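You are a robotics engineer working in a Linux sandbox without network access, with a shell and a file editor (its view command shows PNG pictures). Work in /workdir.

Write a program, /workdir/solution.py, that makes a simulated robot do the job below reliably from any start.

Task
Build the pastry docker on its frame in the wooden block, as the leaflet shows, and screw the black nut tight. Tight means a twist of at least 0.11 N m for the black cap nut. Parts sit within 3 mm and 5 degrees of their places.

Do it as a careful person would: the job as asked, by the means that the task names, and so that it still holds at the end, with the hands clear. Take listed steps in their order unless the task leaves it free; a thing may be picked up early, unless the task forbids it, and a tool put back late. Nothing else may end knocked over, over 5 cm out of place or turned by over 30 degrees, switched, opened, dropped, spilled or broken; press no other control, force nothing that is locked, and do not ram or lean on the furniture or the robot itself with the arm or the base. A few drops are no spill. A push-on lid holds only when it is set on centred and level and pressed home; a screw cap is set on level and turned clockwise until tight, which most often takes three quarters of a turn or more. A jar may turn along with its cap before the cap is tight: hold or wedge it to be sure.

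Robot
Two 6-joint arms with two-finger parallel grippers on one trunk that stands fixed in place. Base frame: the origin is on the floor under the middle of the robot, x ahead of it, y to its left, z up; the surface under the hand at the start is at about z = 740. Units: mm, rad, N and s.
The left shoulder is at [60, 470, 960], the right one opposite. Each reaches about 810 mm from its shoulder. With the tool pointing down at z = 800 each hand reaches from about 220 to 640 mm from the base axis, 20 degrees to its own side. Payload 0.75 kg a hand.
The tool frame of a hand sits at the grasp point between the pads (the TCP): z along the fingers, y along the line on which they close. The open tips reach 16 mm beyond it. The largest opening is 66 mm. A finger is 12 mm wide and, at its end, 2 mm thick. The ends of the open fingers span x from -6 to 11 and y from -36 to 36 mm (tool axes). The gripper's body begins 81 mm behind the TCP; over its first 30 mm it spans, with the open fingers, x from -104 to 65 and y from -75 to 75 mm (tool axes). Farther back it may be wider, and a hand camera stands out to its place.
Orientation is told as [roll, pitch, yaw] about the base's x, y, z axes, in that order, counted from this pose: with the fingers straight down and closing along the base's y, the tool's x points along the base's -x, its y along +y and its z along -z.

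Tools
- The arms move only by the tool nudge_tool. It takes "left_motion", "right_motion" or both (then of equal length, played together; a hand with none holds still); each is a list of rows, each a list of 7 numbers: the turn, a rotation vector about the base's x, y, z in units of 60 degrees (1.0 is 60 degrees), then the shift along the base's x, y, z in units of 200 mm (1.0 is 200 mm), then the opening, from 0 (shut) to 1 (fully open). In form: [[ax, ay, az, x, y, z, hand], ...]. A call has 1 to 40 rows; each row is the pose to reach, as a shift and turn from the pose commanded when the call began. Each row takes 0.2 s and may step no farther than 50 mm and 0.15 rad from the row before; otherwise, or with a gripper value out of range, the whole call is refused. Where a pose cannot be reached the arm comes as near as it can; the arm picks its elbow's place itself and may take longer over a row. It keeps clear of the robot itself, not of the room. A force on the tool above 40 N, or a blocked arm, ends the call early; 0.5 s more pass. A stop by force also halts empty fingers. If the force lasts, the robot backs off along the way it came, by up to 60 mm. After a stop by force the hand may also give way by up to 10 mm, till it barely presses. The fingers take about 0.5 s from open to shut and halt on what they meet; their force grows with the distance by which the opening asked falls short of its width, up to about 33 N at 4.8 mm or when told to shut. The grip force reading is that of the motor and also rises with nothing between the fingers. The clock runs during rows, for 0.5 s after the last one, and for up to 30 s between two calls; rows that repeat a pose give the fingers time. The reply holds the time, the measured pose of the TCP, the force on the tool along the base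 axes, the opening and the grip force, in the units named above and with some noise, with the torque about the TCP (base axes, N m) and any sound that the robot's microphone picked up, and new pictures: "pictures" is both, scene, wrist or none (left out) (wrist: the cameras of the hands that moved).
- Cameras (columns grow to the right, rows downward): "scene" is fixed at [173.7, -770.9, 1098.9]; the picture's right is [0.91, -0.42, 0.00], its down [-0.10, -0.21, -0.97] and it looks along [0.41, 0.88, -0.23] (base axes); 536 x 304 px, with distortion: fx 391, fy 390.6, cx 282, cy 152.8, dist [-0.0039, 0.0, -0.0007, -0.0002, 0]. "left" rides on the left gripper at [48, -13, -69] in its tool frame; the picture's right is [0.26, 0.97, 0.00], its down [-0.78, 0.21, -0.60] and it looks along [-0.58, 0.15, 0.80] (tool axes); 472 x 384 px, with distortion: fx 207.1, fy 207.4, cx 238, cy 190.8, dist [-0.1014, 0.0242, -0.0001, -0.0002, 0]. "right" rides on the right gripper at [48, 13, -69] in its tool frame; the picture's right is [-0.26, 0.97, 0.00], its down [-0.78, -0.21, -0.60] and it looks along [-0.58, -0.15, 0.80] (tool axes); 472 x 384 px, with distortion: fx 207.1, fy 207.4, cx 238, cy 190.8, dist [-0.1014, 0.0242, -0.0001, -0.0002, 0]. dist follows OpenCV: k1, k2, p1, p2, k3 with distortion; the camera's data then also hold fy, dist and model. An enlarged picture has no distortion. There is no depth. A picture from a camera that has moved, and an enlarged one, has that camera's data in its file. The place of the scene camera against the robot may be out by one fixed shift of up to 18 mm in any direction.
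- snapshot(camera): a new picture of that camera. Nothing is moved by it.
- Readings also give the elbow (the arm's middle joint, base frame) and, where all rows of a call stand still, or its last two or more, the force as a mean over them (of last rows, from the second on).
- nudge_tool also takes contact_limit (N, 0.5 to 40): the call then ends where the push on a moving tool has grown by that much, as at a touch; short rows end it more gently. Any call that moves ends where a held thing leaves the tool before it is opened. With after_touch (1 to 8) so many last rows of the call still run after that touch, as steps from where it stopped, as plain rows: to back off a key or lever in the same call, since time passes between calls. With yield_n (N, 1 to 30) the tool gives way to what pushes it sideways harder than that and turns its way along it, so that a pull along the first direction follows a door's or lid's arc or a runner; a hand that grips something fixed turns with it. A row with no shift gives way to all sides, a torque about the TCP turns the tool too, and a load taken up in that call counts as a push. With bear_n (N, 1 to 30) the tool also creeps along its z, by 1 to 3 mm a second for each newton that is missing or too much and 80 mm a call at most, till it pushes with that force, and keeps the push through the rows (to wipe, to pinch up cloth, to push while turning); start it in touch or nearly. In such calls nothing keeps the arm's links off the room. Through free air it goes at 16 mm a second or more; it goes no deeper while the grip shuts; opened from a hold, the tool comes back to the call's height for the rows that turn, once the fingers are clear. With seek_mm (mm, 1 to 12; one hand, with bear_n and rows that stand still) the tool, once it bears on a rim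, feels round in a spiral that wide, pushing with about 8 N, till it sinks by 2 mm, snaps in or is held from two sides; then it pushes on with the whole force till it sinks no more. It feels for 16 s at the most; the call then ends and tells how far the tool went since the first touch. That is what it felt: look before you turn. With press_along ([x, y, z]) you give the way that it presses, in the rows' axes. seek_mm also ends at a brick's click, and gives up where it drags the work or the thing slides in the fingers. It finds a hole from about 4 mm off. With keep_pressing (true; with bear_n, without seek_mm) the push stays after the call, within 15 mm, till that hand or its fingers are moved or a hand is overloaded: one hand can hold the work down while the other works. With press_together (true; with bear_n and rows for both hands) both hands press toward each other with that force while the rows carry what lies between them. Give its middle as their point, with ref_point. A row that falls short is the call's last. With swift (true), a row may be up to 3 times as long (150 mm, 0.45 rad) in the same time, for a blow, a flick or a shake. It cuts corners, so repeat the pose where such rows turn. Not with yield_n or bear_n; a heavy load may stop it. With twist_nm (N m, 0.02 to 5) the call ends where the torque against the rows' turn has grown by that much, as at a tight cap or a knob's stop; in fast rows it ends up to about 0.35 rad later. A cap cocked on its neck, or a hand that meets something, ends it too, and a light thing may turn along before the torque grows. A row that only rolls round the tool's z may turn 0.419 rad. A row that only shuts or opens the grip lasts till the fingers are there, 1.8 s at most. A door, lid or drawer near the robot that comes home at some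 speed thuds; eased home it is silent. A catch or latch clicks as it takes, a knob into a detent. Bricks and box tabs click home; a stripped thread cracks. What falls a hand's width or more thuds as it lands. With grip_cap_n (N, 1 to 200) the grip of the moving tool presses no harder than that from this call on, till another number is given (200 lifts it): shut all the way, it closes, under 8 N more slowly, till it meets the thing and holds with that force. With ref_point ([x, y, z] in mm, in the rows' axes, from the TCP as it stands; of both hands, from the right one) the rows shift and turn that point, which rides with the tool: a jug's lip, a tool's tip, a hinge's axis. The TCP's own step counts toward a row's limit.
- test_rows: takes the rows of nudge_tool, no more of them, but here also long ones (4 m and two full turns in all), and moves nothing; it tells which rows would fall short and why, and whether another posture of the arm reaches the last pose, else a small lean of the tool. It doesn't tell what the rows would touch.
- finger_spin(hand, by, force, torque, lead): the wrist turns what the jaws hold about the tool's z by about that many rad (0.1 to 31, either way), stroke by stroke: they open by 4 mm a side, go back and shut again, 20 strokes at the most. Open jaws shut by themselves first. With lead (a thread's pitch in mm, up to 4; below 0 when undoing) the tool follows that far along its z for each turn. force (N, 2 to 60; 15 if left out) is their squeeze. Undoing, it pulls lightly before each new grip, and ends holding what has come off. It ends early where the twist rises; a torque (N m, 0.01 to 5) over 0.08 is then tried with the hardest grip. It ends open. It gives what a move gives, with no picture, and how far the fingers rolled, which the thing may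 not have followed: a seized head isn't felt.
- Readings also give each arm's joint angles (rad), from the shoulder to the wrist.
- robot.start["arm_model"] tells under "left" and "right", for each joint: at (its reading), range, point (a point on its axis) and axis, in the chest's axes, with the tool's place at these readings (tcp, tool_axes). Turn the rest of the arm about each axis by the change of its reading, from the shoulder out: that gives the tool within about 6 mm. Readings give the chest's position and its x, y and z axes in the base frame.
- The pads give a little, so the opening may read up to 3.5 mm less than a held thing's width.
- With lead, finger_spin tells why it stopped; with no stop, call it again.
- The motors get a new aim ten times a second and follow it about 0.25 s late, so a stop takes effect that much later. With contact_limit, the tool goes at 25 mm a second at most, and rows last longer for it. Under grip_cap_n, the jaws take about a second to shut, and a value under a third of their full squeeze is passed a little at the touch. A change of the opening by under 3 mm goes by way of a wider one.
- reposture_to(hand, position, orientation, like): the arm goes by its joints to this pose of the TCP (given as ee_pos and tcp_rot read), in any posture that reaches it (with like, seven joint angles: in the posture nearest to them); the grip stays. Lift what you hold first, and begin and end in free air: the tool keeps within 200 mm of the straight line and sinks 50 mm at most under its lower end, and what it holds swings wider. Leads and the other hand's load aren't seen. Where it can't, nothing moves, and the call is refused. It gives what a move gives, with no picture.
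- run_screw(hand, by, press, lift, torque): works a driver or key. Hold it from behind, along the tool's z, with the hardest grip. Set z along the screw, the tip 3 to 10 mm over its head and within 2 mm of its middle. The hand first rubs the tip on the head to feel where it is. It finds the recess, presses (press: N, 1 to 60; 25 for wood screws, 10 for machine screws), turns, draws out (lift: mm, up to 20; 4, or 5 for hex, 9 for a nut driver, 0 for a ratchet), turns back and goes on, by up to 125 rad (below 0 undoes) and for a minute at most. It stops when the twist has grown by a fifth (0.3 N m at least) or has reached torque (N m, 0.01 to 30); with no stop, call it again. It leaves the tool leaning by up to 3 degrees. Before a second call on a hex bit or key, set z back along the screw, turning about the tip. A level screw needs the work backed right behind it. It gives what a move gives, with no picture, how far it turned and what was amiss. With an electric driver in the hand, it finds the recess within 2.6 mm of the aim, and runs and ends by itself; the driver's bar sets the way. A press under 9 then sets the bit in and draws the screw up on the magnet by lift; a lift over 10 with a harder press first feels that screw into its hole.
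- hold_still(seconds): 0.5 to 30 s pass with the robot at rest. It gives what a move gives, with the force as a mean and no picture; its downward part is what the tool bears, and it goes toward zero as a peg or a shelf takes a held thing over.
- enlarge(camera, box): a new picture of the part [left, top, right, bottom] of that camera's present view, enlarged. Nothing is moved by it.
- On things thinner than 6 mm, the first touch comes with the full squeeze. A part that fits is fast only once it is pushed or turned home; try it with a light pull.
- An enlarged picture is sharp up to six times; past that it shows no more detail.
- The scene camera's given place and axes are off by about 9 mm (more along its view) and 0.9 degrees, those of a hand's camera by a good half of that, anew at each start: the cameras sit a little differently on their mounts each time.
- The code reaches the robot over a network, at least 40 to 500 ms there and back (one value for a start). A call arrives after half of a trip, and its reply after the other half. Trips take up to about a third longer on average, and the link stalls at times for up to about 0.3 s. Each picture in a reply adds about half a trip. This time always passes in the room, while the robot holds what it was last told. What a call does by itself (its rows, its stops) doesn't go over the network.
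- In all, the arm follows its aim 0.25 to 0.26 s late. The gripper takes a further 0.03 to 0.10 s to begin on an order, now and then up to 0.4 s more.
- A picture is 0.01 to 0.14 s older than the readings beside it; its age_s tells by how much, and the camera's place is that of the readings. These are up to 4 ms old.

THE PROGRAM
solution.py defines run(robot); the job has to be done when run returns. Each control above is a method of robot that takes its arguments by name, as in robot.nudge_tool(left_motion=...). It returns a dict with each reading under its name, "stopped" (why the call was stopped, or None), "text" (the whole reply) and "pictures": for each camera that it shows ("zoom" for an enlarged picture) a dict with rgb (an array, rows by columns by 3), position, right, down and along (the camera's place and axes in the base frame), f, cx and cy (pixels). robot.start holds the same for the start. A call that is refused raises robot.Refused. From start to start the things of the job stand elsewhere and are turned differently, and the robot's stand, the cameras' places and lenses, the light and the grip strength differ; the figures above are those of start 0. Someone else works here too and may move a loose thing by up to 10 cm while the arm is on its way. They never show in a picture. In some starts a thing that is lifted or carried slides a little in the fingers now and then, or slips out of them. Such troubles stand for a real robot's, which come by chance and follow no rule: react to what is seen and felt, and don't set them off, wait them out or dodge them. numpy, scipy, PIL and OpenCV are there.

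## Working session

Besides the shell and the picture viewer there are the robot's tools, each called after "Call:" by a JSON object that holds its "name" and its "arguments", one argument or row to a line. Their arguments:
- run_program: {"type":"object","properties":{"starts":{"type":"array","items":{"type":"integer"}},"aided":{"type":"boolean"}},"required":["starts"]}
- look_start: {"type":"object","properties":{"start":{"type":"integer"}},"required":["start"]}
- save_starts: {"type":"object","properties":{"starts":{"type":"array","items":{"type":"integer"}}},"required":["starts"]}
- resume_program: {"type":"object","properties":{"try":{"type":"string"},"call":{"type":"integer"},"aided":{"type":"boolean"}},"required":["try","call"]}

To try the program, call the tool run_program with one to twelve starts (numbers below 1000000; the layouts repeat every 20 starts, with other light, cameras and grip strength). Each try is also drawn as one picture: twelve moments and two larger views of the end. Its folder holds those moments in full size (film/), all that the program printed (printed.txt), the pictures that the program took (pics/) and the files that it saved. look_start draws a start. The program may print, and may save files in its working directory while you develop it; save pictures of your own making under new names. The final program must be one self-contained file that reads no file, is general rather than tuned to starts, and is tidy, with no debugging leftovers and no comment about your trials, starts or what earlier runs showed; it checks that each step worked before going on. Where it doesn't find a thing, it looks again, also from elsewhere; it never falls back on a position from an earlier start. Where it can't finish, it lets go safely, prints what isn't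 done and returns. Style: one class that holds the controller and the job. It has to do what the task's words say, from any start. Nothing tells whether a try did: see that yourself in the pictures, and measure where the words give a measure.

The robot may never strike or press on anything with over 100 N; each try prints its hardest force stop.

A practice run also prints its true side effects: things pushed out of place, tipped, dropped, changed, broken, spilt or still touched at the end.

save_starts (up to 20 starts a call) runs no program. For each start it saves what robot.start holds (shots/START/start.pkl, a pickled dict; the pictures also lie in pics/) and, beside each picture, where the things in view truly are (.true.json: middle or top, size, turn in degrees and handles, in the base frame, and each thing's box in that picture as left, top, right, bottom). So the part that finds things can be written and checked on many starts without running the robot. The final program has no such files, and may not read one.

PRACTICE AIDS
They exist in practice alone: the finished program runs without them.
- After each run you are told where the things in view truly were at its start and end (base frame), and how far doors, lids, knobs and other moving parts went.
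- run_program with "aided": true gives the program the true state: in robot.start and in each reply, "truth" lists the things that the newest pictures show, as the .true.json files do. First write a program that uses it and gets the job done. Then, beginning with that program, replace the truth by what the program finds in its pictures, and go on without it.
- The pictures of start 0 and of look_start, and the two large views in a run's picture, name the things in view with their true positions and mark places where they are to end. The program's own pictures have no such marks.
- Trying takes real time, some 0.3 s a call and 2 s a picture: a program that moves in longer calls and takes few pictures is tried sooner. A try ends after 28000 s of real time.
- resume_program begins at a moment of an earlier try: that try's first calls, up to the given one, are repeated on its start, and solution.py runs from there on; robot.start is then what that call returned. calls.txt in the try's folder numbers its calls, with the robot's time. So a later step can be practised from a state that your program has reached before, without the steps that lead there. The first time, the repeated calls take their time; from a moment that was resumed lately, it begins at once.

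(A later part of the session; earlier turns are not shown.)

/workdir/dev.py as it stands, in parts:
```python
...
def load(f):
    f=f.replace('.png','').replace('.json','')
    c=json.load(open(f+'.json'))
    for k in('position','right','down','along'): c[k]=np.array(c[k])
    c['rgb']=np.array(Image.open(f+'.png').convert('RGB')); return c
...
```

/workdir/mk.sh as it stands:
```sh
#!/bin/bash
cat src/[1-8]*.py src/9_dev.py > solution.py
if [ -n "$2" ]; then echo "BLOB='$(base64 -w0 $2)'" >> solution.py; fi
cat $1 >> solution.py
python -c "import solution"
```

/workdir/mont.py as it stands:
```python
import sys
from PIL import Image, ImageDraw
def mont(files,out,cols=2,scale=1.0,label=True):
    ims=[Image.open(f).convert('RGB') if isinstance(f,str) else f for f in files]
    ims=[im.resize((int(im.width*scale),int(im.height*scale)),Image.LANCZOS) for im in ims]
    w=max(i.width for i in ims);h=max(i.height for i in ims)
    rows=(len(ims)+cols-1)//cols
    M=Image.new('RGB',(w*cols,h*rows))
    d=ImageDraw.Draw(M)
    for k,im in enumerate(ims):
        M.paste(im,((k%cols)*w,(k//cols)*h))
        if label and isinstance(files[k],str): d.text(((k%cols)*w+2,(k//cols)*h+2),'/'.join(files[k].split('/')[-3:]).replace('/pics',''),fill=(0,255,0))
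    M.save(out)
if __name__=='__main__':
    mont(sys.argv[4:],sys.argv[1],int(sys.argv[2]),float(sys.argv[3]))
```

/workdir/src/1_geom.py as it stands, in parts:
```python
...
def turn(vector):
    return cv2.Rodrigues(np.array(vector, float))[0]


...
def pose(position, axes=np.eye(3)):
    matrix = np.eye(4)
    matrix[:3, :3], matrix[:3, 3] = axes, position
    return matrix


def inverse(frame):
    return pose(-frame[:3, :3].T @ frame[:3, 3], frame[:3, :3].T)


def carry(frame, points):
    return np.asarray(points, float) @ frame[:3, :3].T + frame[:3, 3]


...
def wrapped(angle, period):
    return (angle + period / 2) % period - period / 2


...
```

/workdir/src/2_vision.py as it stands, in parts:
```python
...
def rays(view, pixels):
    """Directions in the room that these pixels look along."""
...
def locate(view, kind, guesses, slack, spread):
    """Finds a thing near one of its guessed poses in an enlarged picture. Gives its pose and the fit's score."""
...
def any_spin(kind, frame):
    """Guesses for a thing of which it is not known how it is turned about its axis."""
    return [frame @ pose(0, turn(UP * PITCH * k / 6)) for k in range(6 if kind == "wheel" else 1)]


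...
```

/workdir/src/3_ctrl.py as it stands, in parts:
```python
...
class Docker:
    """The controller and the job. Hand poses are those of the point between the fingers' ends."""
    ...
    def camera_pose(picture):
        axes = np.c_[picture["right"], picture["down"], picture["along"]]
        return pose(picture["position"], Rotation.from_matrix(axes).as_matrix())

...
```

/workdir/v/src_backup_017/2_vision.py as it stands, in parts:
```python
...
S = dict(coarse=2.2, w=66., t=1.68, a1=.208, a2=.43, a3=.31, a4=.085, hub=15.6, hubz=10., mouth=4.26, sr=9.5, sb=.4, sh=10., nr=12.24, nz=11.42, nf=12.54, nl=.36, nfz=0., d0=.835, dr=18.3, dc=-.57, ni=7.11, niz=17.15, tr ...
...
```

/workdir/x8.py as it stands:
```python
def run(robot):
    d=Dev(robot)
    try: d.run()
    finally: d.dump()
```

Call:
{"name": "run_program", "arguments": {
  "starts": [40,41,42,43,44,45,46,47,48,49,50,51]
}}

```text
start 40: the program ran to its end; ended at 908 s after 457 calls; force stops 0; side effects: none; picture: runs/022_start40/film.png
truly, at the start (base frame, mm): spiked wheel middle [507.0, 216.0, 754.0], turned -91.0 degrees; red spacer middle [632.0, -216.0, 754.0], turned -93.0 degrees; spiked wheel middle [517.0, -220.0, 754.0], turned -81.0 degrees; red spacer middle [620.0, 209.0, 754.0], turned -91.0 degrees; spiked wheel middle [617.0, 296.0, 754.0], turned -71.0 degrees; red spacer middle [507.0, -308.0, 754.0], turned -93.0 degrees; spiked wheel middle [618.0, -305.0, 754.0], turned -86.0 degrees; black cap nut middle [512.0, 304.0, 757.0], turned -91.0 degrees; docker frame middle [536.0, -13.0, 817.0], turned -90.0 degrees; wooden assembly block middle [536.0, 0.0, 783.0], turned -90.0 degrees; yellow cutting board middle [566.0, 255.0, 744.0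], turned -91.0 degrees
truly, at the end (base frame, mm): spiked wheel middle [537.0, 63.0, 789.0], turned -121.0 degrees; spiked wheel middle [537.0, 63.0, 829.0], turned -92.0 degrees; spiked wheel middle [537.0, 63.0, 809.0], turned -122.0 degrees; spiked wheel middle [538.0, 63.0, 849.0], turned -32.0 degrees; black cap nut middle [538.0, 63.0, 864.0], turned -103.0 degrees; yellow cutting board middle [566.0, 255.0, 744.0], turned -91.0 degrees; yellow cutting board middle [570.0, -263.0, 744.0], turned -93.0 degrees; docker frame middle [534.0, -16.0, 817.0], turned -92.0 degrees
The nut bears a twist of 0.23 N m.
The docker is built and its nut is tight.

start 41: the program ran to its end; ended at 784 s after 417 calls; force stops 0; side effects: none; picture: runs/022_start41/film.png
truly, at the start (base frame, mm): spiked wheel middle [508.0, 210.0, 754.0], turned -90.0 degrees; red spacer middle [644.0, -209.0, 754.0], turned -101.0 degrees; spiked wheel middle [529.0, -197.0, 754.0], turned -89.0 degrees; red spacer middle [621.0, 205.0, 754.0], turned -90.0 degrees; spiked wheel middle [616.0, 292.0, 754.0], turned -70.0 degrees; red spacer middle [508.0, -283.0, 754.0], turned -101.0 degrees; spiked wheel middle [617.0, -296.0, 754.0], turned -94.0 degrees; black cap nut middle [511.0, 298.0, 757.0], turned -90.0 degrees; docker frame middle [536.0, -13.0, 817.0], turned -90.0 degrees; wooden assembly block middle [536.0, 0.0, 783.0], turned -90.0 degrees; yellow cutting board middle [566.0, 250.0, 744.0], turned -90.0 degrees; yellow cutting board middle [576.0, -247.0, 744.0], turned -101.0 degrees
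truly, at the end (base frame, mm): spiked wheel middle [537.0, 66.0, 789.0], turned -121.0 degrees; red spacer middle [537.0, 65.0, 839.0], turned -73.0 degrees; spiked wheel middle [536.0, 65.0, 829.0], turned -120.0 degrees; red spacer middle [537.0, 65.0, 799.0], turned -127.0 degrees; spiked wheel middle [537.0, 65.0, 809.0], turned -121.0 degrees; red spacer middle [536.0, 65.0, 819.0], turned -71.0 degrees; spiked wheel middle [537.0, 66.0, 849.0], turned -61.0 degrees; black cap nut middle [537.0, 65.0, 864.0], turned -98.0 degrees; yellow cutting board middle [566.0, 250.0, 744.0], turned -90.0 degrees; yellow cutting board middle [576.0, -247.0, 744.0], turned -101.0 degrees; docker frame middle [535.0, -13.0, 817.0], turned -91.0 degrees
The nut bears a twist of 0.25 N m.
The docker is built and its nut is tight.

start 42: the program ran to its end; ended at 942 s after 447 calls; force stops 0; side effects: none; picture: runs/022_start42/film.png
truly, at the start (base frame, mm): spiked wheel middle [513.0, 200.0, 754.0], turned -91.0 degrees; red spacer middle [626.0, -200.0, 754.0], turned -90.0 degrees; spiked wheel middle [511.0, -210.0, 754.0], turned -78.0 degrees; red spacer middle [626.0, 192.0, 754.0], turned -91.0 degrees; spiked wheel middle [623.0, 280.0, 754.0], turned -71.0 degrees; red spacer middle [506.0, -298.0, 754.0], turned -90.0 degrees; spiked wheel middle [616.0, -290.0, 754.0], turned -83.0 degrees; black cap nut middle [518.0, 288.0, 757.0], turned -91.0 degrees; docker frame middle [536.0, -13.0, 817.0], turned -90.0 degrees; wooden assembly block middle [536.0, 0.0, 783.0], turned -90.0 degrees; yellow cutting board middle [572.0, 239.0, 744.0], turned -91.0 degrees; yellow cutting board middle [566.0, -250.0, 744.0], turned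 -90.0 degrees
truly, at the end (base frame, mm): spiked wheel middle [537.0, 66.0, 789.0], turned -122.0 degrees; spiked wheel middle [538.0, 65.0, 829.0], turned -90.0 degrees; spiked wheel middle [538.0, 66.0, 809.0], turned -121.0 degrees; spiked wheel middle [539.0, 65.0, 849.0], turned -30.0 degrees; black cap nut middle [539.0, 66.0, 864.0], turned -98.0 degrees; yellow cutting board middle [566.0, -250.0, 744.0], turned -90.0 degrees; yellow cutting board middle [571.0, 238.0, 744.0], turned -91.0 degrees; docker frame middle [535.0, -13.0, 817.0], turned -92.0 degrees; wooden assembly block middle [535.0, 0.0, 783.0], turned -91.0 degrees
The nut bears a twist of 0.33 N m.
The docker is built and its nut is tight.

start 43: the program ran to its end; ended at 794 s after 423 calls; force stops 0; side effects: none; picture: runs/022_start43/film.png
truly, at the start (base frame, mm): spiked wheel middle [508.0, 210.0, 754.0], turned -90.0 degrees; red spacer middle [648.0, -198.0, 754.0], turned -99.0 degrees; spiked wheel middle [533.0, -190.0, 754.0], turned -87.0 degrees; red spacer middle [621.0, 205.0, 754.0], turned -90.0 degrees; spiked wheel middle [616.0, 292.0, 754.0], turned -70.0 degrees; red spacer middle [515.0, -277.0, 754.0], turned -99.0 degrees; spiked wheel middle [625.0, -286.0, 754.0], turned -92.0 degrees; black cap nut middle [511.0, 298.0, 757.0], turned -90.0 degrees; docker frame middle [536.0, -13.0, 817.0], turned -90.0 degrees; wooden assembly block middle [536.0, 0.0, 783.0], turned -90.0 degrees; yellow cutting board middle [581.0, -238.0, 744.0], turned -99.0 degrees
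truly, at the end (base frame, mm): spiked wheel middle [534.0, 65.0, 789.0], turned -122.0 degrees; spiked wheel middle [534.0, 64.0, 829.0], turned -122.0 degrees; red spacer middle [534.0, 64.0, 799.0], turned -129.0 degrees; spiked wheel middle [534.0, 64.0, 809.0], turned -123.0 degrees; red spacer middle [534.0, 64.0, 819.0], turned -70.0 degrees; spiked wheel middle [534.0, 64.0, 849.0], turned -62.0 degrees; black cap nut middle [534.0, 65.0, 864.0], turned -98.0 degrees; yellow cutting board middle [565.0, 247.0, 744.0], turned -90.0 degrees; yellow cutting board middle [579.0, -235.0, 744.0], turned -98.0 degrees; docker frame middle [531.0, -14.0, 817.0], turned -92.0 degrees; wooden assembly block middle [531.0, -1.0, 783.0], turned -92.0 degrees
The nut bears a twist of 0.21 N m.
The docker is built and its nut is tight.

start 44: the program ran to its end; ended at 830 s after 453 calls; force stops 0; side effects: none; picture: runs/022_start44/film.png
truly, at the start (base frame, mm): spiked wheel middle [507.0, 217.0, 754.0], turned -94.0 degrees; red spacer middle [627.0, -182.0, 754.0], turned -90.0 degrees; spiked wheel middle [512.0, -192.0, 754.0], turned -78.0 degrees; red spacer middle [619.0, 205.0, 754.0], turned -94.0 degrees; spiked wheel middle [620.0, 292.0, 754.0], turned -74.0 degrees; red spacer middle [507.0, -280.0, 754.0], turned -90.0 degrees; spiked wheel middle [617.0, -272.0, 754.0], turned -83.0 degrees; black cap nut middle [515.0, 305.0, 757.0], turned -94.0 degrees; docker frame middle [536.0, -13.0, 817.0], turned -90.0 degrees; yellow cutting board middle [567.0, -232.0, 744.0], turned -90.0 degrees; wooden assembly block middle [536.0, 0.0, 783.0], turned -90.0 degrees; yellow cutting board middle [567.0, 253.0, 744.0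], turned -94.0 degrees
truly, at the end (base frame, mm): spiked wheel middle [542.0, 61.0, 789.0], turned -122.0 degrees; red spacer middle [542.0, 61.0, 839.0], turned -66.0 degrees; spiked wheel middle [542.0, 61.0, 829.0], turned -91.0 degrees; red spacer middle [542.0, 61.0, 819.0], turned -135.0 degrees; spiked wheel middle [542.0, 61.0, 809.0], turned -120.0 degrees; red spacer middle [542.0, 61.0, 799.0], turned -44.0 degrees; spiked wheel middle [542.0, 61.0, 849.0], turned -61.0 degrees; black cap nut middle [542.0, 61.0, 864.0], turned -100.0 degrees; yellow cutting board middle [567.0, 253.0, 744.0], turned -94.0 degrees; yellow cutting board middle [567.0, -231.0, 744.0], turned -90.0 degrees; docker frame middle [539.0, -17.0, 817.0], turned -93.0 degrees; wooden assembly block middle [539.0, -4.0, 783.0], turned -92.0 degrees
The nut bears a twist of 0.20 N m.
The docker is built and its nut is tight.

start 45: the program ran to its end; ended at 848 s after 419 calls; force stops 0; side effects: none; picture: runs/022_start45/film.png
truly, at the start (base frame, mm): spiked wheel middle [511.0, 197.0, 754.0], turned -89.0 degrees; red spacer middle [625.0, -183.0, 754.0], turned -85.0 degrees; spiked wheel middle [511.0, -202.0, 754.0], turned -73.0 degrees; red spacer middle [625.0, 195.0, 754.0], turned -89.0 degrees; spiked wheel middle [617.0, 281.0, 754.0], turned -69.0 degrees; red spacer middle [513.0, -290.0, 754.0], turned -85.0 degrees; spiked wheel middle [622.0, -273.0, 754.0], turned -78.0 degrees; black cap nut middle [512.0, 285.0, 757.0], turned -89.0 degrees; docker frame middle [536.0, -13.0, 817.0], turned -90.0 degrees; wooden assembly block middle [536.0, 0.0, 783.0], turned -90.0 degrees; yellow cutting board middle [569.0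, -237.0, 744.0], turned -85.0 degrees; yellow cutting board middle [568.0, 238.0, 744.0], turned -89.0 degrees
truly, at the end (base frame, mm): spiked wheel middle [546.0, 63.0, 789.0], turned -124.0 degrees; red spacer middle [546.0, 62.0, 839.0], turned -63.0 degrees; spiked wheel middle [546.0, 62.0, 829.0], turned -93.0 degrees; red spacer middle [545.0, 62.0, 799.0], turned -125.0 degrees; spiked wheel middle [545.0, 62.0, 809.0], turned -125.0 degrees; red spacer middle [545.0, 63.0, 819.0], turned -56.0 degrees; spiked wheel middle [545.0, 62.0, 849.0], turned -32.0 degrees; black cap nut middle [545.0, 62.0, 864.0], turned -95.0 degrees; yellow cutting board middle [569.0, -237.0, 744.0], turned -85.0 degrees; yellow cutting board middle [567.0, 235.0, 744.0], turned -88.0 degrees; docker frame middle [539.0, -16.0, 817.0], turned -94.0 degrees; wooden assembly block middle [540.0, -3.0, 783.0], turned -94.0 degrees
The nut bears a twist of 0.22 N m.
The docker is built and its nut is tight.

start 46: the program ran to its end; ended at 826 s after 454 calls; force stops 0; side effects: none; picture: runs/022_start46/film.png
truly, at the start (base frame, mm): spiked wheel middle [509.0, 213.0, 754.0], turned -89.0 degrees; red spacer middle [626.0, -200.0, 754.0], turned -90.0 degrees; spiked wheel middle [511.0, -210.0, 754.0], turned -78.0 degrees; red spacer middle [622.0, 211.0, 754.0], turned -89.0 degrees; spiked wheel middle [615.0, 298.0, 754.0], turned -69.0 degrees; red spacer middle [506.0, -298.0, 754.0], turned -90.0 degrees; spiked wheel middle [616.0, -290.0, 754.0], turned -83.0 degrees; black cap nut middle [510.0, 301.0, 757.0], turned -89.0 degrees; docker frame middle [536.0, -13.0, 817.0], turned -90.0 degrees; yellow cutting board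 middle [566.0, -250.0, 744.0], turned -90.0 degrees; wooden assembly block middle [536.0, 0.0, 783.0], turned -90.0 degrees; yellow cutting board middle [566.0, 255.0, 744.0], turned -89.0 degrees
truly, at the end (base frame, mm): spiked wheel middle [541.0, 60.0, 829.0], turned -63.0 degrees; spiked wheel middle [541.0, 60.0, 849.0], turned -33.0 degrees; black cap nut middle [541.0, 61.0, 864.0], turned -100.0 degrees; yellow cutting board middle [566.0, -250.0, 744.0], turned -90.0 degrees; yellow cutting board middle [566.0, 255.0, 744.0], turned -89.0 degrees; docker frame middle [534.0, -18.0, 817.0], turned -94.0 degrees; wooden assembly block middle [535.0, -5.0, 783.0], turned -94.0 degrees
The nut bears a twist of 0.25 N m.
The docker is built and its nut is tight.

start 47: the program ran to its end; ended at 877 s after 492 calls; force stops 0; side effects: none; picture: runs/022_start47/film.png
truly, at the start (base frame, mm): spiked wheel middle [508.0, 210.0, 754.0], turned -90.0 degrees; red spacer middle [619.0, -184.0, 754.0], turned -81.0 degrees; spiked wheel middle [507.0, -211.0, 754.0], turned -69.0 degrees; red spacer middle [621.0, 205.0, 754.0], turned -90.0 degrees; spiked wheel middle [616.0, 292.0, 754.0], turned -70.0 degrees; red spacer middle [515.0, -299.0, 754.0], turned -81.0 degrees; spiked wheel middle [622.0, -275.0, 754.0], turned -74.0 degrees; black cap nut middle [511.0, 298.0, 757.0], turned -90.0 degrees; docker frame middle [536.0, -13.0, 817.0], turned -90.0 degrees; yellow cutting board middle [566.0, 250.0, 744.0], turned -90.0 degrees; wooden assembly block middle [536.0, 0.0, 783.0], turned -90.0 degrees; yellow cutting board middle [567.0, -242.0, 744.0], turned -81.0 degrees
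truly, at the end (base frame, mm): spiked wheel middle [546.0, 62.0, 789.0], turned -127.0 degrees; red spacer middle [547.0, 61.0, 839.0], turned -53.0 degrees; spiked wheel middle [547.0, 61.0, 829.0], turned -35.0 degrees; red spacer middle [547.0, 62.0, 799.0], turned -127.0 degrees; spiked wheel middle [547.0, 62.0, 809.0], turned -127.0 degrees; red spacer middle [547.0, 62.0, 819.0], turned -52.0 degrees; spiked wheel middle [547.0, 61.0, 849.0], turned -93.0 degrees; black cap nut middle [547.0, 62.0, 864.0], turned -98.0 degrees; yellow cutting board middle [569.0, 255.0, 744.0], turned -89.0 degrees; yellow cutting board middle [567.0, -242.0, 744.0], turned -81.0 degrees; docker frame middle [539.0, -16.0, 817.0], turned -96.0 degrees; wooden assembly block middle [541.0, -3.0, 783.0], turned -95.0 degrees
The nut bears a twist of 0.33 N m.
The docker is built and its nut is tight.

start 48: the program ran to its end; ended at 633 s after 349 calls; force stops 0; side effects: none; picture: runs/022_start48/film.png
truly, at the start (base frame, mm): spiked wheel middle [508.0, 210.0, 754.0], turned -90.0 degrees; red spacer middle [653.0, -212.0, 754.0], turned -104.0 degrees; spiked wheel middle [539.0, -195.0, 754.0], turned -92.0 degrees; red spacer middle [621.0, 205.0, 754.0], turned -90.0 degrees; spiked wheel middle [616.0, 292.0, 754.0], turned -70.0 degrees; red spacer middle [513.0, -279.0, 754.0], turned -104.0 degrees; spiked wheel middle [622.0, -297.0, 754.0], turned -97.0 degrees; black cap nut middle [511.0, 298.0, 757.0], turned -90.0 degrees; docker frame middle [536.0, -13.0, 817.0], turned -90.0 degrees; yellow cutting board middle [566.0, 250.0, 744.0], turned -90.0 degrees; wooden assembly block middle [536.0, 0.0, 783.0], turned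 -90.0 degrees; yellow cutting board middle [583.0, -246.0, 744.0], turned -104.0 degrees
truly, at the end (base frame, mm): spiked wheel middle [535.0, 66.0, 789.0], turned -122.0 degrees; red spacer middle [533.0, 66.0, 839.0], turned -77.0 degrees; spiked wheel middle [534.0, 65.0, 809.0], turned -119.0 degrees; red spacer middle [535.0, 66.0, 799.0], turned -126.0 degrees; spiked wheel middle [706.0, 133.0, 745.0], turned 87.0 degrees; spiked wheel middle [533.0, 66.0, 829.0], turned -60.0 degrees; black cap nut middle [511.0, 298.0, 757.0], turned -90.0 degrees; yellow cutting board middle [566.0, 250.0, 744.0], turned -90.0 degrees; yellow cutting board middle [584.0, -246.0, 744.0], turned -104.0 degrees; docker frame middle [535.0, -13.0, 817.0], turned -89.0 degrees; wooden assembly block middle [536.0, 0.0, 783.0], turned -90.0 degrees
Not done: no wheel was found. Still to fit: wheel, nut.

start 49: the program ran to its end; ended at 816 s after 421 calls; force stops 0; side effects: none; picture: runs/022_start49/film.png
truly, at the start (base frame, mm): spiked wheel middle [509.0, 210.0, 754.0], turned -95.0 degrees; red spacer middle [633.0, -199.0, 754.0], turned -94.0 degrees; spiked wheel middle [518.0, -201.0, 754.0], turned -82.0 degrees; red spacer middle [621.0, 194.0, 754.0], turned -95.0 degrees; spiked wheel middle [624.0, 282.0, 754.0], turned -75.0 degrees; red spacer middle [507.0, -288.0, 754.0], turned -94.0 degrees; spiked wheel middle [617.0, -288.0, 754.0], turned -87.0 degrees; black cap nut middle [520.0, 297.0, 757.0], turned -95.0 degrees; docker frame middle [536.0, -13.0, 817.0], turned -90.0 degrees; wooden assembly block middle [536.0, 0.0, 783.0], turned -90.0 degrees; yellow cutting board middle [570.0, -244.0, 744.0],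 turned -94.0 degrees
truly, at the end (base frame, mm): spiked wheel middle [536.0, 66.0, 789.0], turned -120.0 degrees; spiked wheel middle [537.0, 66.0, 829.0], turned -90.0 degrees; red spacer middle [536.0, 65.0, 799.0], turned -130.0 degrees; spiked wheel middle [536.0, 66.0, 809.0], turned -120.0 degrees; red spacer middle [537.0, 66.0, 819.0], turned -63.0 degrees; spiked wheel middle [537.0, 66.0, 849.0], turned -29.0 degrees; black cap nut middle [537.0, 66.0, 864.0], turned -101.0 degrees; yellow cutting board middle [570.0, 244.0, 744.0], turned -95.0 degrees; yellow cutting board middle [570.0, -244.0, 744.0], turned -94.0 degrees; docker frame middle [536.0, -13.0, 817.0], turned -90.0 degrees; wooden assembly block middle [536.0, 0.0, 783.0], turned -90.0 degrees
The nut bears a twist of 0.22 N m.
The docker is built and its nut is tight.

start 50: the program ran to its end; ended at 1014 s after 463 calls; force stops 0; side effects: none; picture: runs/022_start50/film.png
truly, at the start (base frame, mm): spiked wheel middle [507.0, 209.0, 754.0], turned -97.0 degrees; red spacer middle [632.0, -197.0, 754.0], turned -92.0 degrees; spiked wheel middle [517.0, -202.0, 754.0], turned -80.0 degrees; red spacer middle [618.0, 191.0, 754.0], turned -97.0 degrees; spiked wheel middle [623.0, 278.0, 754.0], turned -77.0 degrees; red spacer middle [508.0, -289.0, 754.0], turned -92.0 degrees; spiked wheel middle [619.0, -286.0, 754.0], turned -85.0 degrees; black cap nut middle [520.0, 296.0, 757.0], turned -97.0 degrees; docker frame middle [536.0, -13.0, 817.0], turned -90.0 degrees; wooden assembly block middle [536.0, 0.0, 783.0], turned -90.0 degrees
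truly, at the end (base frame, mm): spiked wheel middle [539.0, 65.0, 789.0], turned -127.0 degrees; red spacer middle [539.0, 65.0, 839.0], turned -67.0 degrees; spiked wheel middle [539.0, 65.0, 829.0], turned -97.0 degrees; red spacer middle [539.0, 65.0, 799.0], turned -138.0 degrees; spiked wheel middle [539.0, 65.0, 809.0], turned -127.0 degrees; red spacer middle [539.0, 65.0, 819.0], turned -67.0 degrees; spiked wheel middle [539.0, 65.0, 849.0], turned -37.0 degrees; black cap nut middle [539.0, 65.0, 864.0], turned -107.0 degrees; yellow cutting board middle [569.0, 242.0, 744.0], turned -97.0 degrees; yellow cutting board middle [570.0, -244.0, 744.0], turned -92.0 degrees; docker frame middle [530.0, -13.0, 817.0], turned -97.0 degrees; wooden assembly block middle [532.0, 0.0, 783.0], turned -97.0 degrees
The nut bears a twist of 0.24 N m.
The docker is built and its nut is tight.

start 51: the program ran to its end; ended at 798 s after 443 calls; force stops 0; side effects: none; picture: runs/022_start51/film.png
truly, at the start (base frame, mm): spiked wheel middle [508.0, 210.0, 754.0], turned -90.0 degrees; red spacer middle [638.0, -201.0, 754.0], turned -96.0 degrees; spiked wheel middle [522.0, -200.0, 754.0], turned -84.0 degrees; red spacer middle [621.0, 205.0, 754.0], turned -90.0 degrees; spiked wheel middle [616.0, 292.0, 754.0], turned -70.0 degrees; red spacer middle [508.0, -287.0, 754.0], turned -96.0 degrees; spiked wheel middle [619.0, -290.0, 754.0], turned -89.0 degrees; black cap nut middle [511.0, 298.0, 757.0], turned -90.0 degrees; docker frame middle [536.0, -13.0, 817.0], turned -90.0 degrees; wooden assembly block middle [536.0, 0.0, 783.0], turned -90.0 degrees; yellow cutting board middle [566.0, 250.0, 744.0], turned -90.0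 degrees
truly, at the end (base frame, mm): spiked wheel middle [541.0, 62.0, 789.0], turned -122.0 degrees; red spacer middle [542.0, 62.0, 839.0], turned -92.0 degrees; spiked wheel middle [542.0, 62.0, 829.0], turned -32.0 degrees; red spacer middle [542.0, 62.0, 799.0], turned -127.0 degrees; spiked wheel middle [542.0, 62.0, 809.0], turned -122.0 degrees; red spacer middle [542.0, 62.0, 819.0], turned -62.0 degrees; spiked wheel middle [542.0, 62.0, 849.0], turned -62.0 degrees; black cap nut middle [543.0, 62.0, 864.0], turned -95.0 degrees; yellow cutting board middle [566.0, 250.0, 744.0], turned -90.0 degrees; yellow cutting board middle [573.0, -245.0, 744.0], turned -96.0 degrees; docker frame middle [539.0, -16.0, 817.0], turned -92.0 degrees; wooden assembly block middle [539.0, -3.0, 783.0], turned -92.0 degrees
The nut bears a twist of 0.18 N m.
The docker is built and its nut is tight.
```

View /workdir/runs/022_start48/film.png

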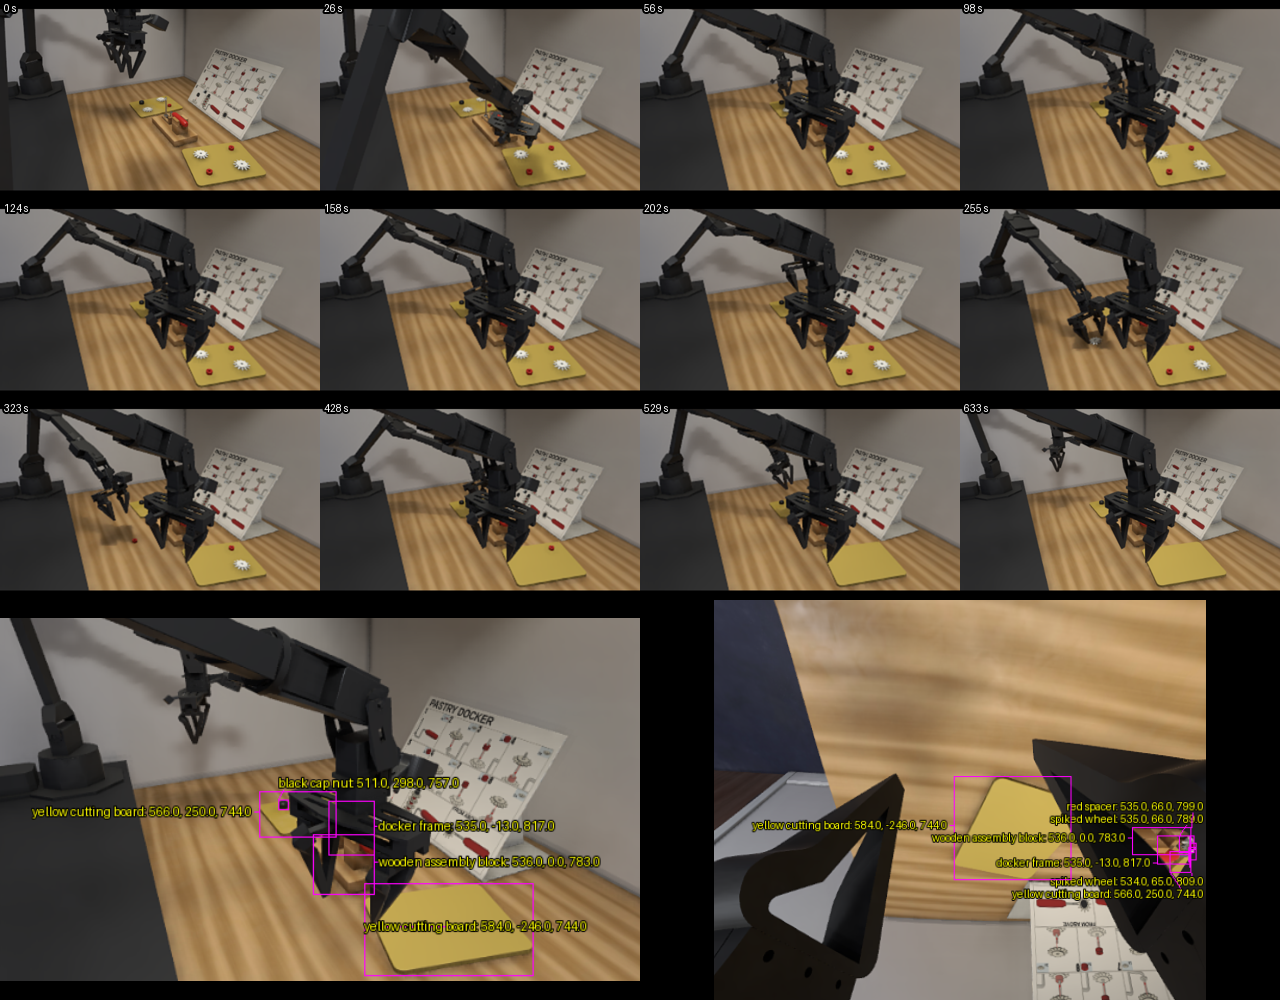

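```bash
cd /workdir && sed -n 255,300p runs/022_start48/calls.txt | cut -c1-200; grep -c . runs/022_start48/calls.txt; grep -n -i "thud\|slip\|left the" runs/022_start*/calls.txt | cut -c1-200 | head -20
```

```text
255 447.8 s nudge_tool
256 449.2 s nudge_tool
257 449.4 s enlarge
258 451.2 s nudge_tool
259 452.5 s nudge_tool
260 453.7 s nudge_tool
261 453.8 s enlarge
262 460.6 s nudge_tool
263 462.9 s nudge_tool
264 464.1 s nudge_tool
265 465.5 s nudge_tool
266 471.0 s nudge_tool
267 476.6 s nudge_tool
268 476.7 s snapshot
269 477.0 s enlarge
270 478.0 s enlarge
271 481.9 s nudge_tool
272 483.3 s nudge_tool
273 483.4 s enlarge
274 485.2 s nudge_tool
275 486.4 s nudge_tool
276 487.6 s nudge_tool
277 487.7 s enlarge
278 492.1 s nudge_tool
279 492.2 s enlarge
280 492.6 s enlarge
281 494.5 s nudge_tool
282 495.9 s nudge_tool
283 497.6 s nudge_tool
284 499.0 s nudge_tool
285 499.1 s enlarge
286 500.9 s nudge_tool
287 502.1 s nudge_tool
288 503.8 s nudge_tool
289 503.9 s enlarge
290 507.8 s nudge_tool
291 507.9 s snapshot
292 511.6 s nudge_tool
293 511.7 s snapshot
294 515.4 s nudge_tool
295 515.5 s snapshot
296 519.3 s nudge_tool
297 519.4 s snapshot
298 523.0 s nudge_tool
299 523.1 s snapshot
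300 528.9 s nudge_tool
349
```

```bash
cd /workdir && sed -n 44,150p runs/022_start48/calls.txt | awk '{printf "%s:%s:%s ", $1,$2,substr($4,1,4)} END{print ""}'; cd runs/022_start48/pics; python /workdir/mont.py /workdir/v/m.png 6 0.45 $(ls *.png | awk -F_ '$1>=47 && $1<=135' | head -36); ls *.png | awk -F_ '$1>=47 && $1<=135' | head -36 | tr '\n' ' '
```

```text
44:74.8:snap 45:75.2:enla 46:80.5:nudg 47:81.9:nudg 48:82.0:enla 49:83.7:nudg 50:85.1:nudg 51:88.6:nudg 52:88.8:snap 53:92.5:nudg 54:92.6:snap 55:93.0:enla 56:98.1:nudg 57:99.5:nudg 58:99.6:enla 59:101.8:nudg 60:103.0:nudg 61:104.2:nudg 62:105.4:nudg 63:105.5:enla 64:110.9:nudg 65:111.0:enla 66:111.4:enla 67:114.1:nudg 68:115.5:nudg 69:117.2:nudg 70:118.6:nudg 71:119.8:nudg 72:119.9:enla 73:123.5:nudg 74:124.9:nudg 75:126.9:nudg 76:127.1:enla 77:132.1:nudg 78:132.2:snap 79:132.5:enla 80:133.5:enla 81:137.2:nudg 82:138.7:nudg 83:138.8:enla 84:140.5:nudg 85:141.8:nudg 86:143.0:nudg 87:143.1:enla 88:147.4:nudg 89:147.5:enla 90:147.9:enla 91:149.7:nudg 92:151.1:nudg 93:152.7:nudg 94:154.2:nudg 95:154.3:enla 96:156.9:nudg 97:158.1:nudg 98:160.0:nudg 99:160.1:enla 100:164.1:nudg 101:164.2:snap 102:164.5:enla 103:169.3:nudg 104:170.8:nudg 105:170.9:enla 106:172.8:nudg 107:174.5:nudg 108:175.7:nudg 109:175.8:enla 110:180.9:nudg 111:181.0:enla 112:181.5:enla 113:184.2:nudg 114:185.0:repo 115:186.5:nudg 116:187.9:nudg 117:189.3:nudg 118:190.8:nudg 119:192.4:nudg 120:193.4:nudg 121:194.7:nudg 122:194.8:enla 123:197.8:nudg 124:197.9:enla 125:201.8:nudg 126:202.0:enla 127:206.7:nudg 128:206.8:snap 129:210.4:nudg 130:213.9:nudg 131:214.0:snap 132:214.4:enla 133:219.4:nudg 134:220.8:nudg 135:221.0:enla 136:223.1:nudg 137:224.3:nudg 138:225.5:nudg 139:225.7:enla 140:231.6:nudg 141:233.8:nudg 142:235.1:nudg 143:236.5:nudg 144:242.1:nudg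 145:247.6:nudg 146:247.7:snap 147:248.1:enla 148:253.4:nudg 149:254.8:nudg 150:255.0:enla 
048_left.png 051_zoom.png 052_zoom.png 054_left.png 055_zoom.png 059_zoom.png 064_left.png 066_left.png 067_zoom.png 071_zoom.png 077_zoom.png 080_zoom.png 081_zoom.png 088_zoom.png 093_zoom.png 096_left.png 097_zoom.png 098_zoom.png 101_zoom.png 106_zoom.png 108_zoom.png 109_zoom.png 115_zoom.png 120_zoom.png 122_left.png 123_zoom.png 127_zoom.png 131_zoom.png 134_zoom.png 135_zoom.png 
```

View /workdir/v/m.png

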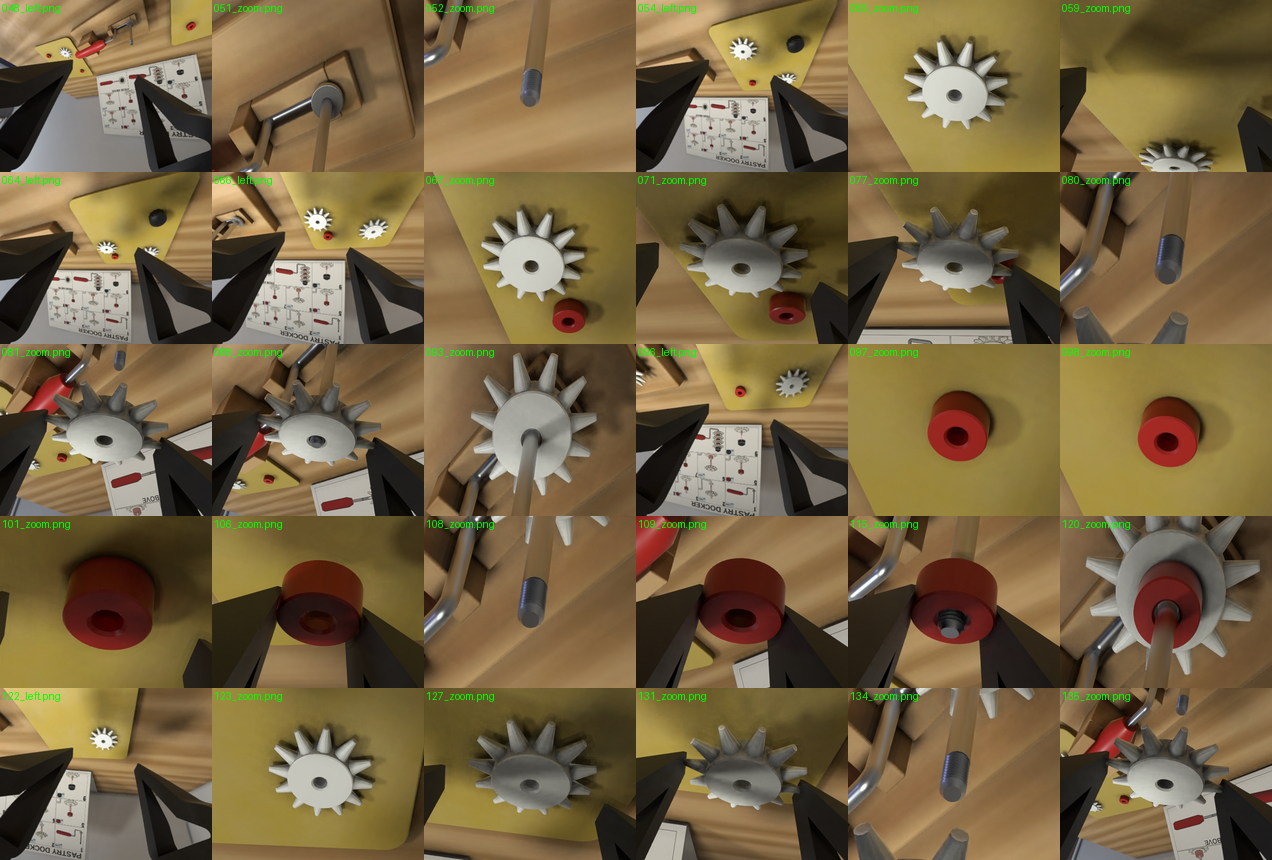

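```bash
cd /workdir/runs/022_start48/pics; python /workdir/mont.py /workdir/v/m.png 4 0.62 $(ls *.png | awk -F_ '$1>=135' | head -8); cat ../printed.txt; ls ..
```

```text
Not done: no wheel was found. Still to fit: wheel, nut.
calls.txt
film
film.png
pics
printed.txt
solution.py
```

View /workdir/v/m.png

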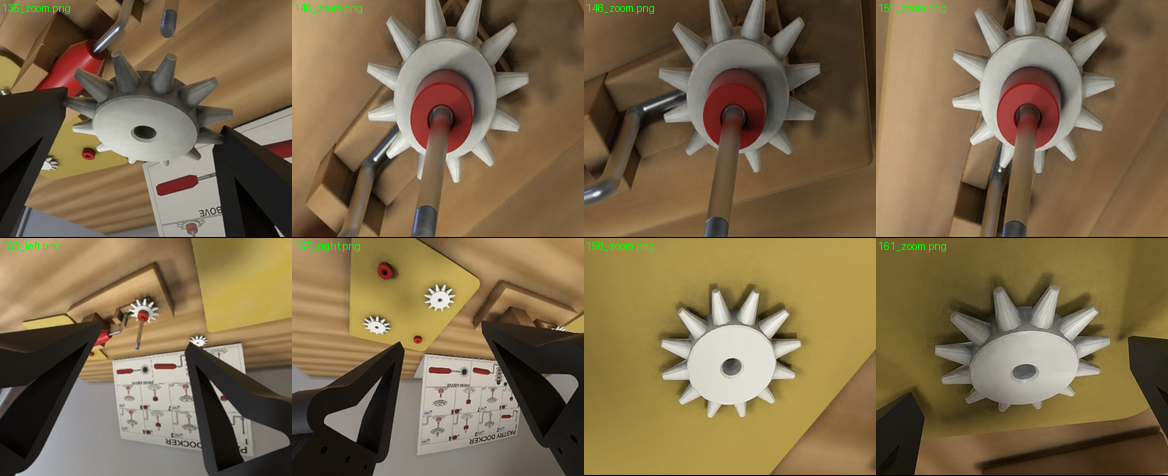

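```bash
cd /workdir && cp solution.py final_022.py && ./mk.sh x8.py
```

```text
(no output)
```

Call:
{"name": "run_program", "arguments": {
  "starts": [48],
  "aided": true
}}

```text
start 48: the program ran to its end; ended at 821 s after 419 calls; force stops 0; side effects: none; picture: runs/023_start48/film.png
truly, at the start (base frame, mm): spiked wheel middle [508.0, 210.0, 754.0], turned -90.0 degrees; red spacer middle [653.0, -212.0, 754.0], turned -104.0 degrees; spiked wheel middle [539.0, -195.0, 754.0], turned -92.0 degrees; red spacer middle [621.0, 205.0, 754.0], turned -90.0 degrees; spiked wheel middle [616.0, 292.0, 754.0], turned -70.0 degrees; red spacer middle [513.0, -279.0, 754.0], turned -104.0 degrees; spiked wheel middle [622.0, -297.0, 754.0], turned -97.0 degrees; black cap nut middle [511.0, 298.0, 757.0], turned -90.0 degrees; docker frame middle [536.0, -13.0, 817.0], turned -90.0 degrees; yellow cutting board middle [566.0, 250.0, 744.0], turned -90.0 degrees; wooden assembly block middle [536.0, 0.0, 783.0], turned -90.0 degrees; yellow cutting board middle [583.0, -246.0, 744.0], turned -104.0 degrees
truly, at the end (base frame, mm): spiked wheel middle [535.0, 65.0, 789.0], turned -120.0 degrees; spiked wheel middle [536.0, 64.0, 829.0], turned -120.0 degrees; spiked wheel middle [536.0, 65.0, 809.0], turned -120.0 degrees; spiked wheel middle [536.0, 64.0, 849.0], turned -60.0 degrees; black cap nut middle [536.0, 65.0, 864.0], turned -94.0 degrees; yellow cutting board middle [564.0, 247.0, 744.0], turned -90.0 degrees; yellow cutting board middle [583.0, -246.0, 744.0], turned -104.0 degrees; docker frame middle [536.0, -14.0, 817.0], turned -90.0 degrees; wooden assembly block middle [536.0, 0.0, 783.0], turned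 -90.0 degrees
The nut bears a twist of 0.22 N m.
The docker is built and its nut is tight.
```

```bash
cd /workdir && grep -n "held\|STOP\|thud\|LEVEL" runs/023_start48/log.txt | cut -c1-140 | head -30; sed -n 100,116p runs/023_start48/calls.txt | tr '\n' ';'; for d in runs/022_start*; do echo $d $(grep repos $d/calls.txt | awk '{printf "%s ", $1}'); done
```

```text
57:[53 94s] held [2.37 0.84 1.23] axis [-0.38 -0.04 -0.93] width 49.8
61:[56 100s] held [2.47 0.83 1.12] axis [-0.38 -0.04 -0.93] width 49.8
66:[61 108s] held [2.47 0.8  1.14] axis [-0.38 -0.04 -0.93] width 49.8
71:[65 115s] === LEVEL 1
83:[76 132s] held [5.24 0.73 2.71] axis [-0.41 -0.   -0.91] width 17.8
87:[79 136s] held [5.26 0.71 2.69] axis [-0.41 -0.   -0.91] width 17.8
92:[84 144s] held [5.27 0.72 2.71] axis [-0.41 -0.   -0.91] width 17.8
97:[88 150s] === LEVEL 2
108:[98 167s] held [4.94 0.66 1.76] axis [-0.41 -0.01 -0.91] width 50.0
112:[101 172s] held [4.9  0.67 1.88] axis [-0.41 -0.01 -0.91] width 50.0
119:[108 183s] held [4.95 0.63 1.81] axis [-0.41 -0.01 -0.91] width 50.0
124:[112 190s] === LEVEL 3
136:[124 212s] held [ 5.43 -0.1   2.87] axis [-0.41  0.   -0.91] width 17.5
150:[141 246s] held [4.13 0.71 1.9 ] axis [-0.41 -0.   -0.91] width 17.2
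154:[144 252s] held [4.77 0.7  3.65] axis [-0.41 -0.   -0.91] width 17.2
160:[150 260s] held [4.84 0.7  3.53] axis [-0.42 -0.   -0.91] width 17.2
165:[154 266s] === LEVEL 4
177:[166 289s] held [ 4.16 -0.24  1.6 ] axis [-0.41  0.02 -0.91] width 49.9
189:[181 323s] held [3.06 0.65 1.64] axis [-0.4  -0.   -0.91] width 49.8
193:[184 328s] held [3.05 0.65 1.64] axis [-0.4  -0.   -0.91] width 49.8
198:[189 336s] held [3.13 0.62 1.52] axis [-0.41 -0.   -0.91] width 49.8
203:[193 343s] === LEVEL 5
215:[205 367s] held [ 3.79 -0.13  2.15] axis [-0.4  -0.   -0.92] width 17.6
228:[221 402s] held [4.26 0.68 1.81] axis [-0.41  0.   -0.91] width 17.5
232:[224 407s] held [4.22 0.7  1.92] axis [-0.41  0.   -0.91] width 17.5
238:[230 416s] held [4.21 0.72 1.96] axis [-0.41 -0.   -0.91] width 17.5
243:[234 420s] === LEVEL 6
254:[245 443s] held [ 4.12 -0.32  1.84] axis [-0.4   0.02 -0.92] width 49.8
266:[260 479s] held [3.76 0.69 2.09] axis [-0.41 -0.01 -0.91] width 50.1
270:[263 484s] held [3.82 0.69 2.02] axis [-0.41 -0.01 -0.91] width 50.1
100 172.5 s enlarge;101 173.0 s enlarge;102 175.8 s nudge_tool;103 177.2 s nudge_tool;104 178.5 s nudge_tool;105 179.7 s nudge_tool;106 181.6 s nudge_tool;107 183.0 s nudge_tool;108 183.1 s enlarge;109 186.5 s nudge_tool;110 187.7 s nudge_tool;111 189.6 s nudge_tool;112 189.7 s enlarge;113 196.7 s nudge_tool;114 200.3 s nudge_tool;115 200.4 s snapshot;116 200.7 s enlarge;runs/022_start40 1 2 212 272 445
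runs/022_start41 1 2 406
runs/022_start42 1 2 413 437
runs/022_start43 1 2 410
runs/022_start44 1 2 265 279 442
runs/022_start45 1 2 405
runs/022_start46 1 2 420 443
runs/022_start47 1 2 143 285 479
runs/022_start48 1 2 114
runs/022_start49 1 2 410
runs/022_start50 1 2 181 447
runs/022_start51 1 2 256 430
```

```bash
cd /workdir && cat > t19.py <<'E'
import json,sys,numpy as np
from PIL import Image
import final_022 as S
from types import SimpleNamespace as N
np.set_printoptions(precision=2,suppress=True)
d='runs/022_start48/pics/'
for n in ['077','081','088','131','135']:
    j=json.load(open(d+n+'_zoom.json')); rgb=np.float32(Image.open(d+n+'_zoom.png').convert('RGB'))
    fr=S.Docker.camera_pose(j)
    v=N(rgb=rgb,frame=fr,f=j['f'],centre=np.array([j['cx'],j['cy']]),k1=0,k2=0)
    c=fr[:3,3]+97*S.rays(v,np.array(rgb.shape[1::-1])/2)-[0,0,5]
    g=[q for t in (-20,-10,0,10,20) for q in S.any_spin('wheel',S.pose(c,S.turn(fr[:3,0]*t*S.DEG)))]
    f,s=S.locate(v,'wheel',g,8,(20,.2))
    l=S.inverse(fr)@f
    print(n,S.carry(l,[0,0,5]),l[:3,2],np.degrees(S.wrapped(np.arctan2(l[0,1],l[0,0]),S.PITCH)).round(1),round(s,2))
E
python t19.py; cd runs/022_start48/pics;  python /workdir/mont.py /workdir/v/m.png 2 1.3 081_zoom.png 135_zoom.png
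```

```text
077 [ -0.35 -13.76  89.96] [-0.12  0.86 -0.5 ] 13.5 0.72
081 [ -0.35 -13.78  90.08] [-0.12  0.86 -0.5 ] 13.6 0.61
088 [ -0.38 -13.77  89.97] [-0.12  0.86 -0.5 ] 13.5 0.72
131 [ -0.53 -12.96  90.06] [-0.12  0.86 -0.5 ] 13.6 0.67
135 [ -0.53 -12.99  90.18] [-0.12  0.86 -0.5 ] 13.6 0.59
```

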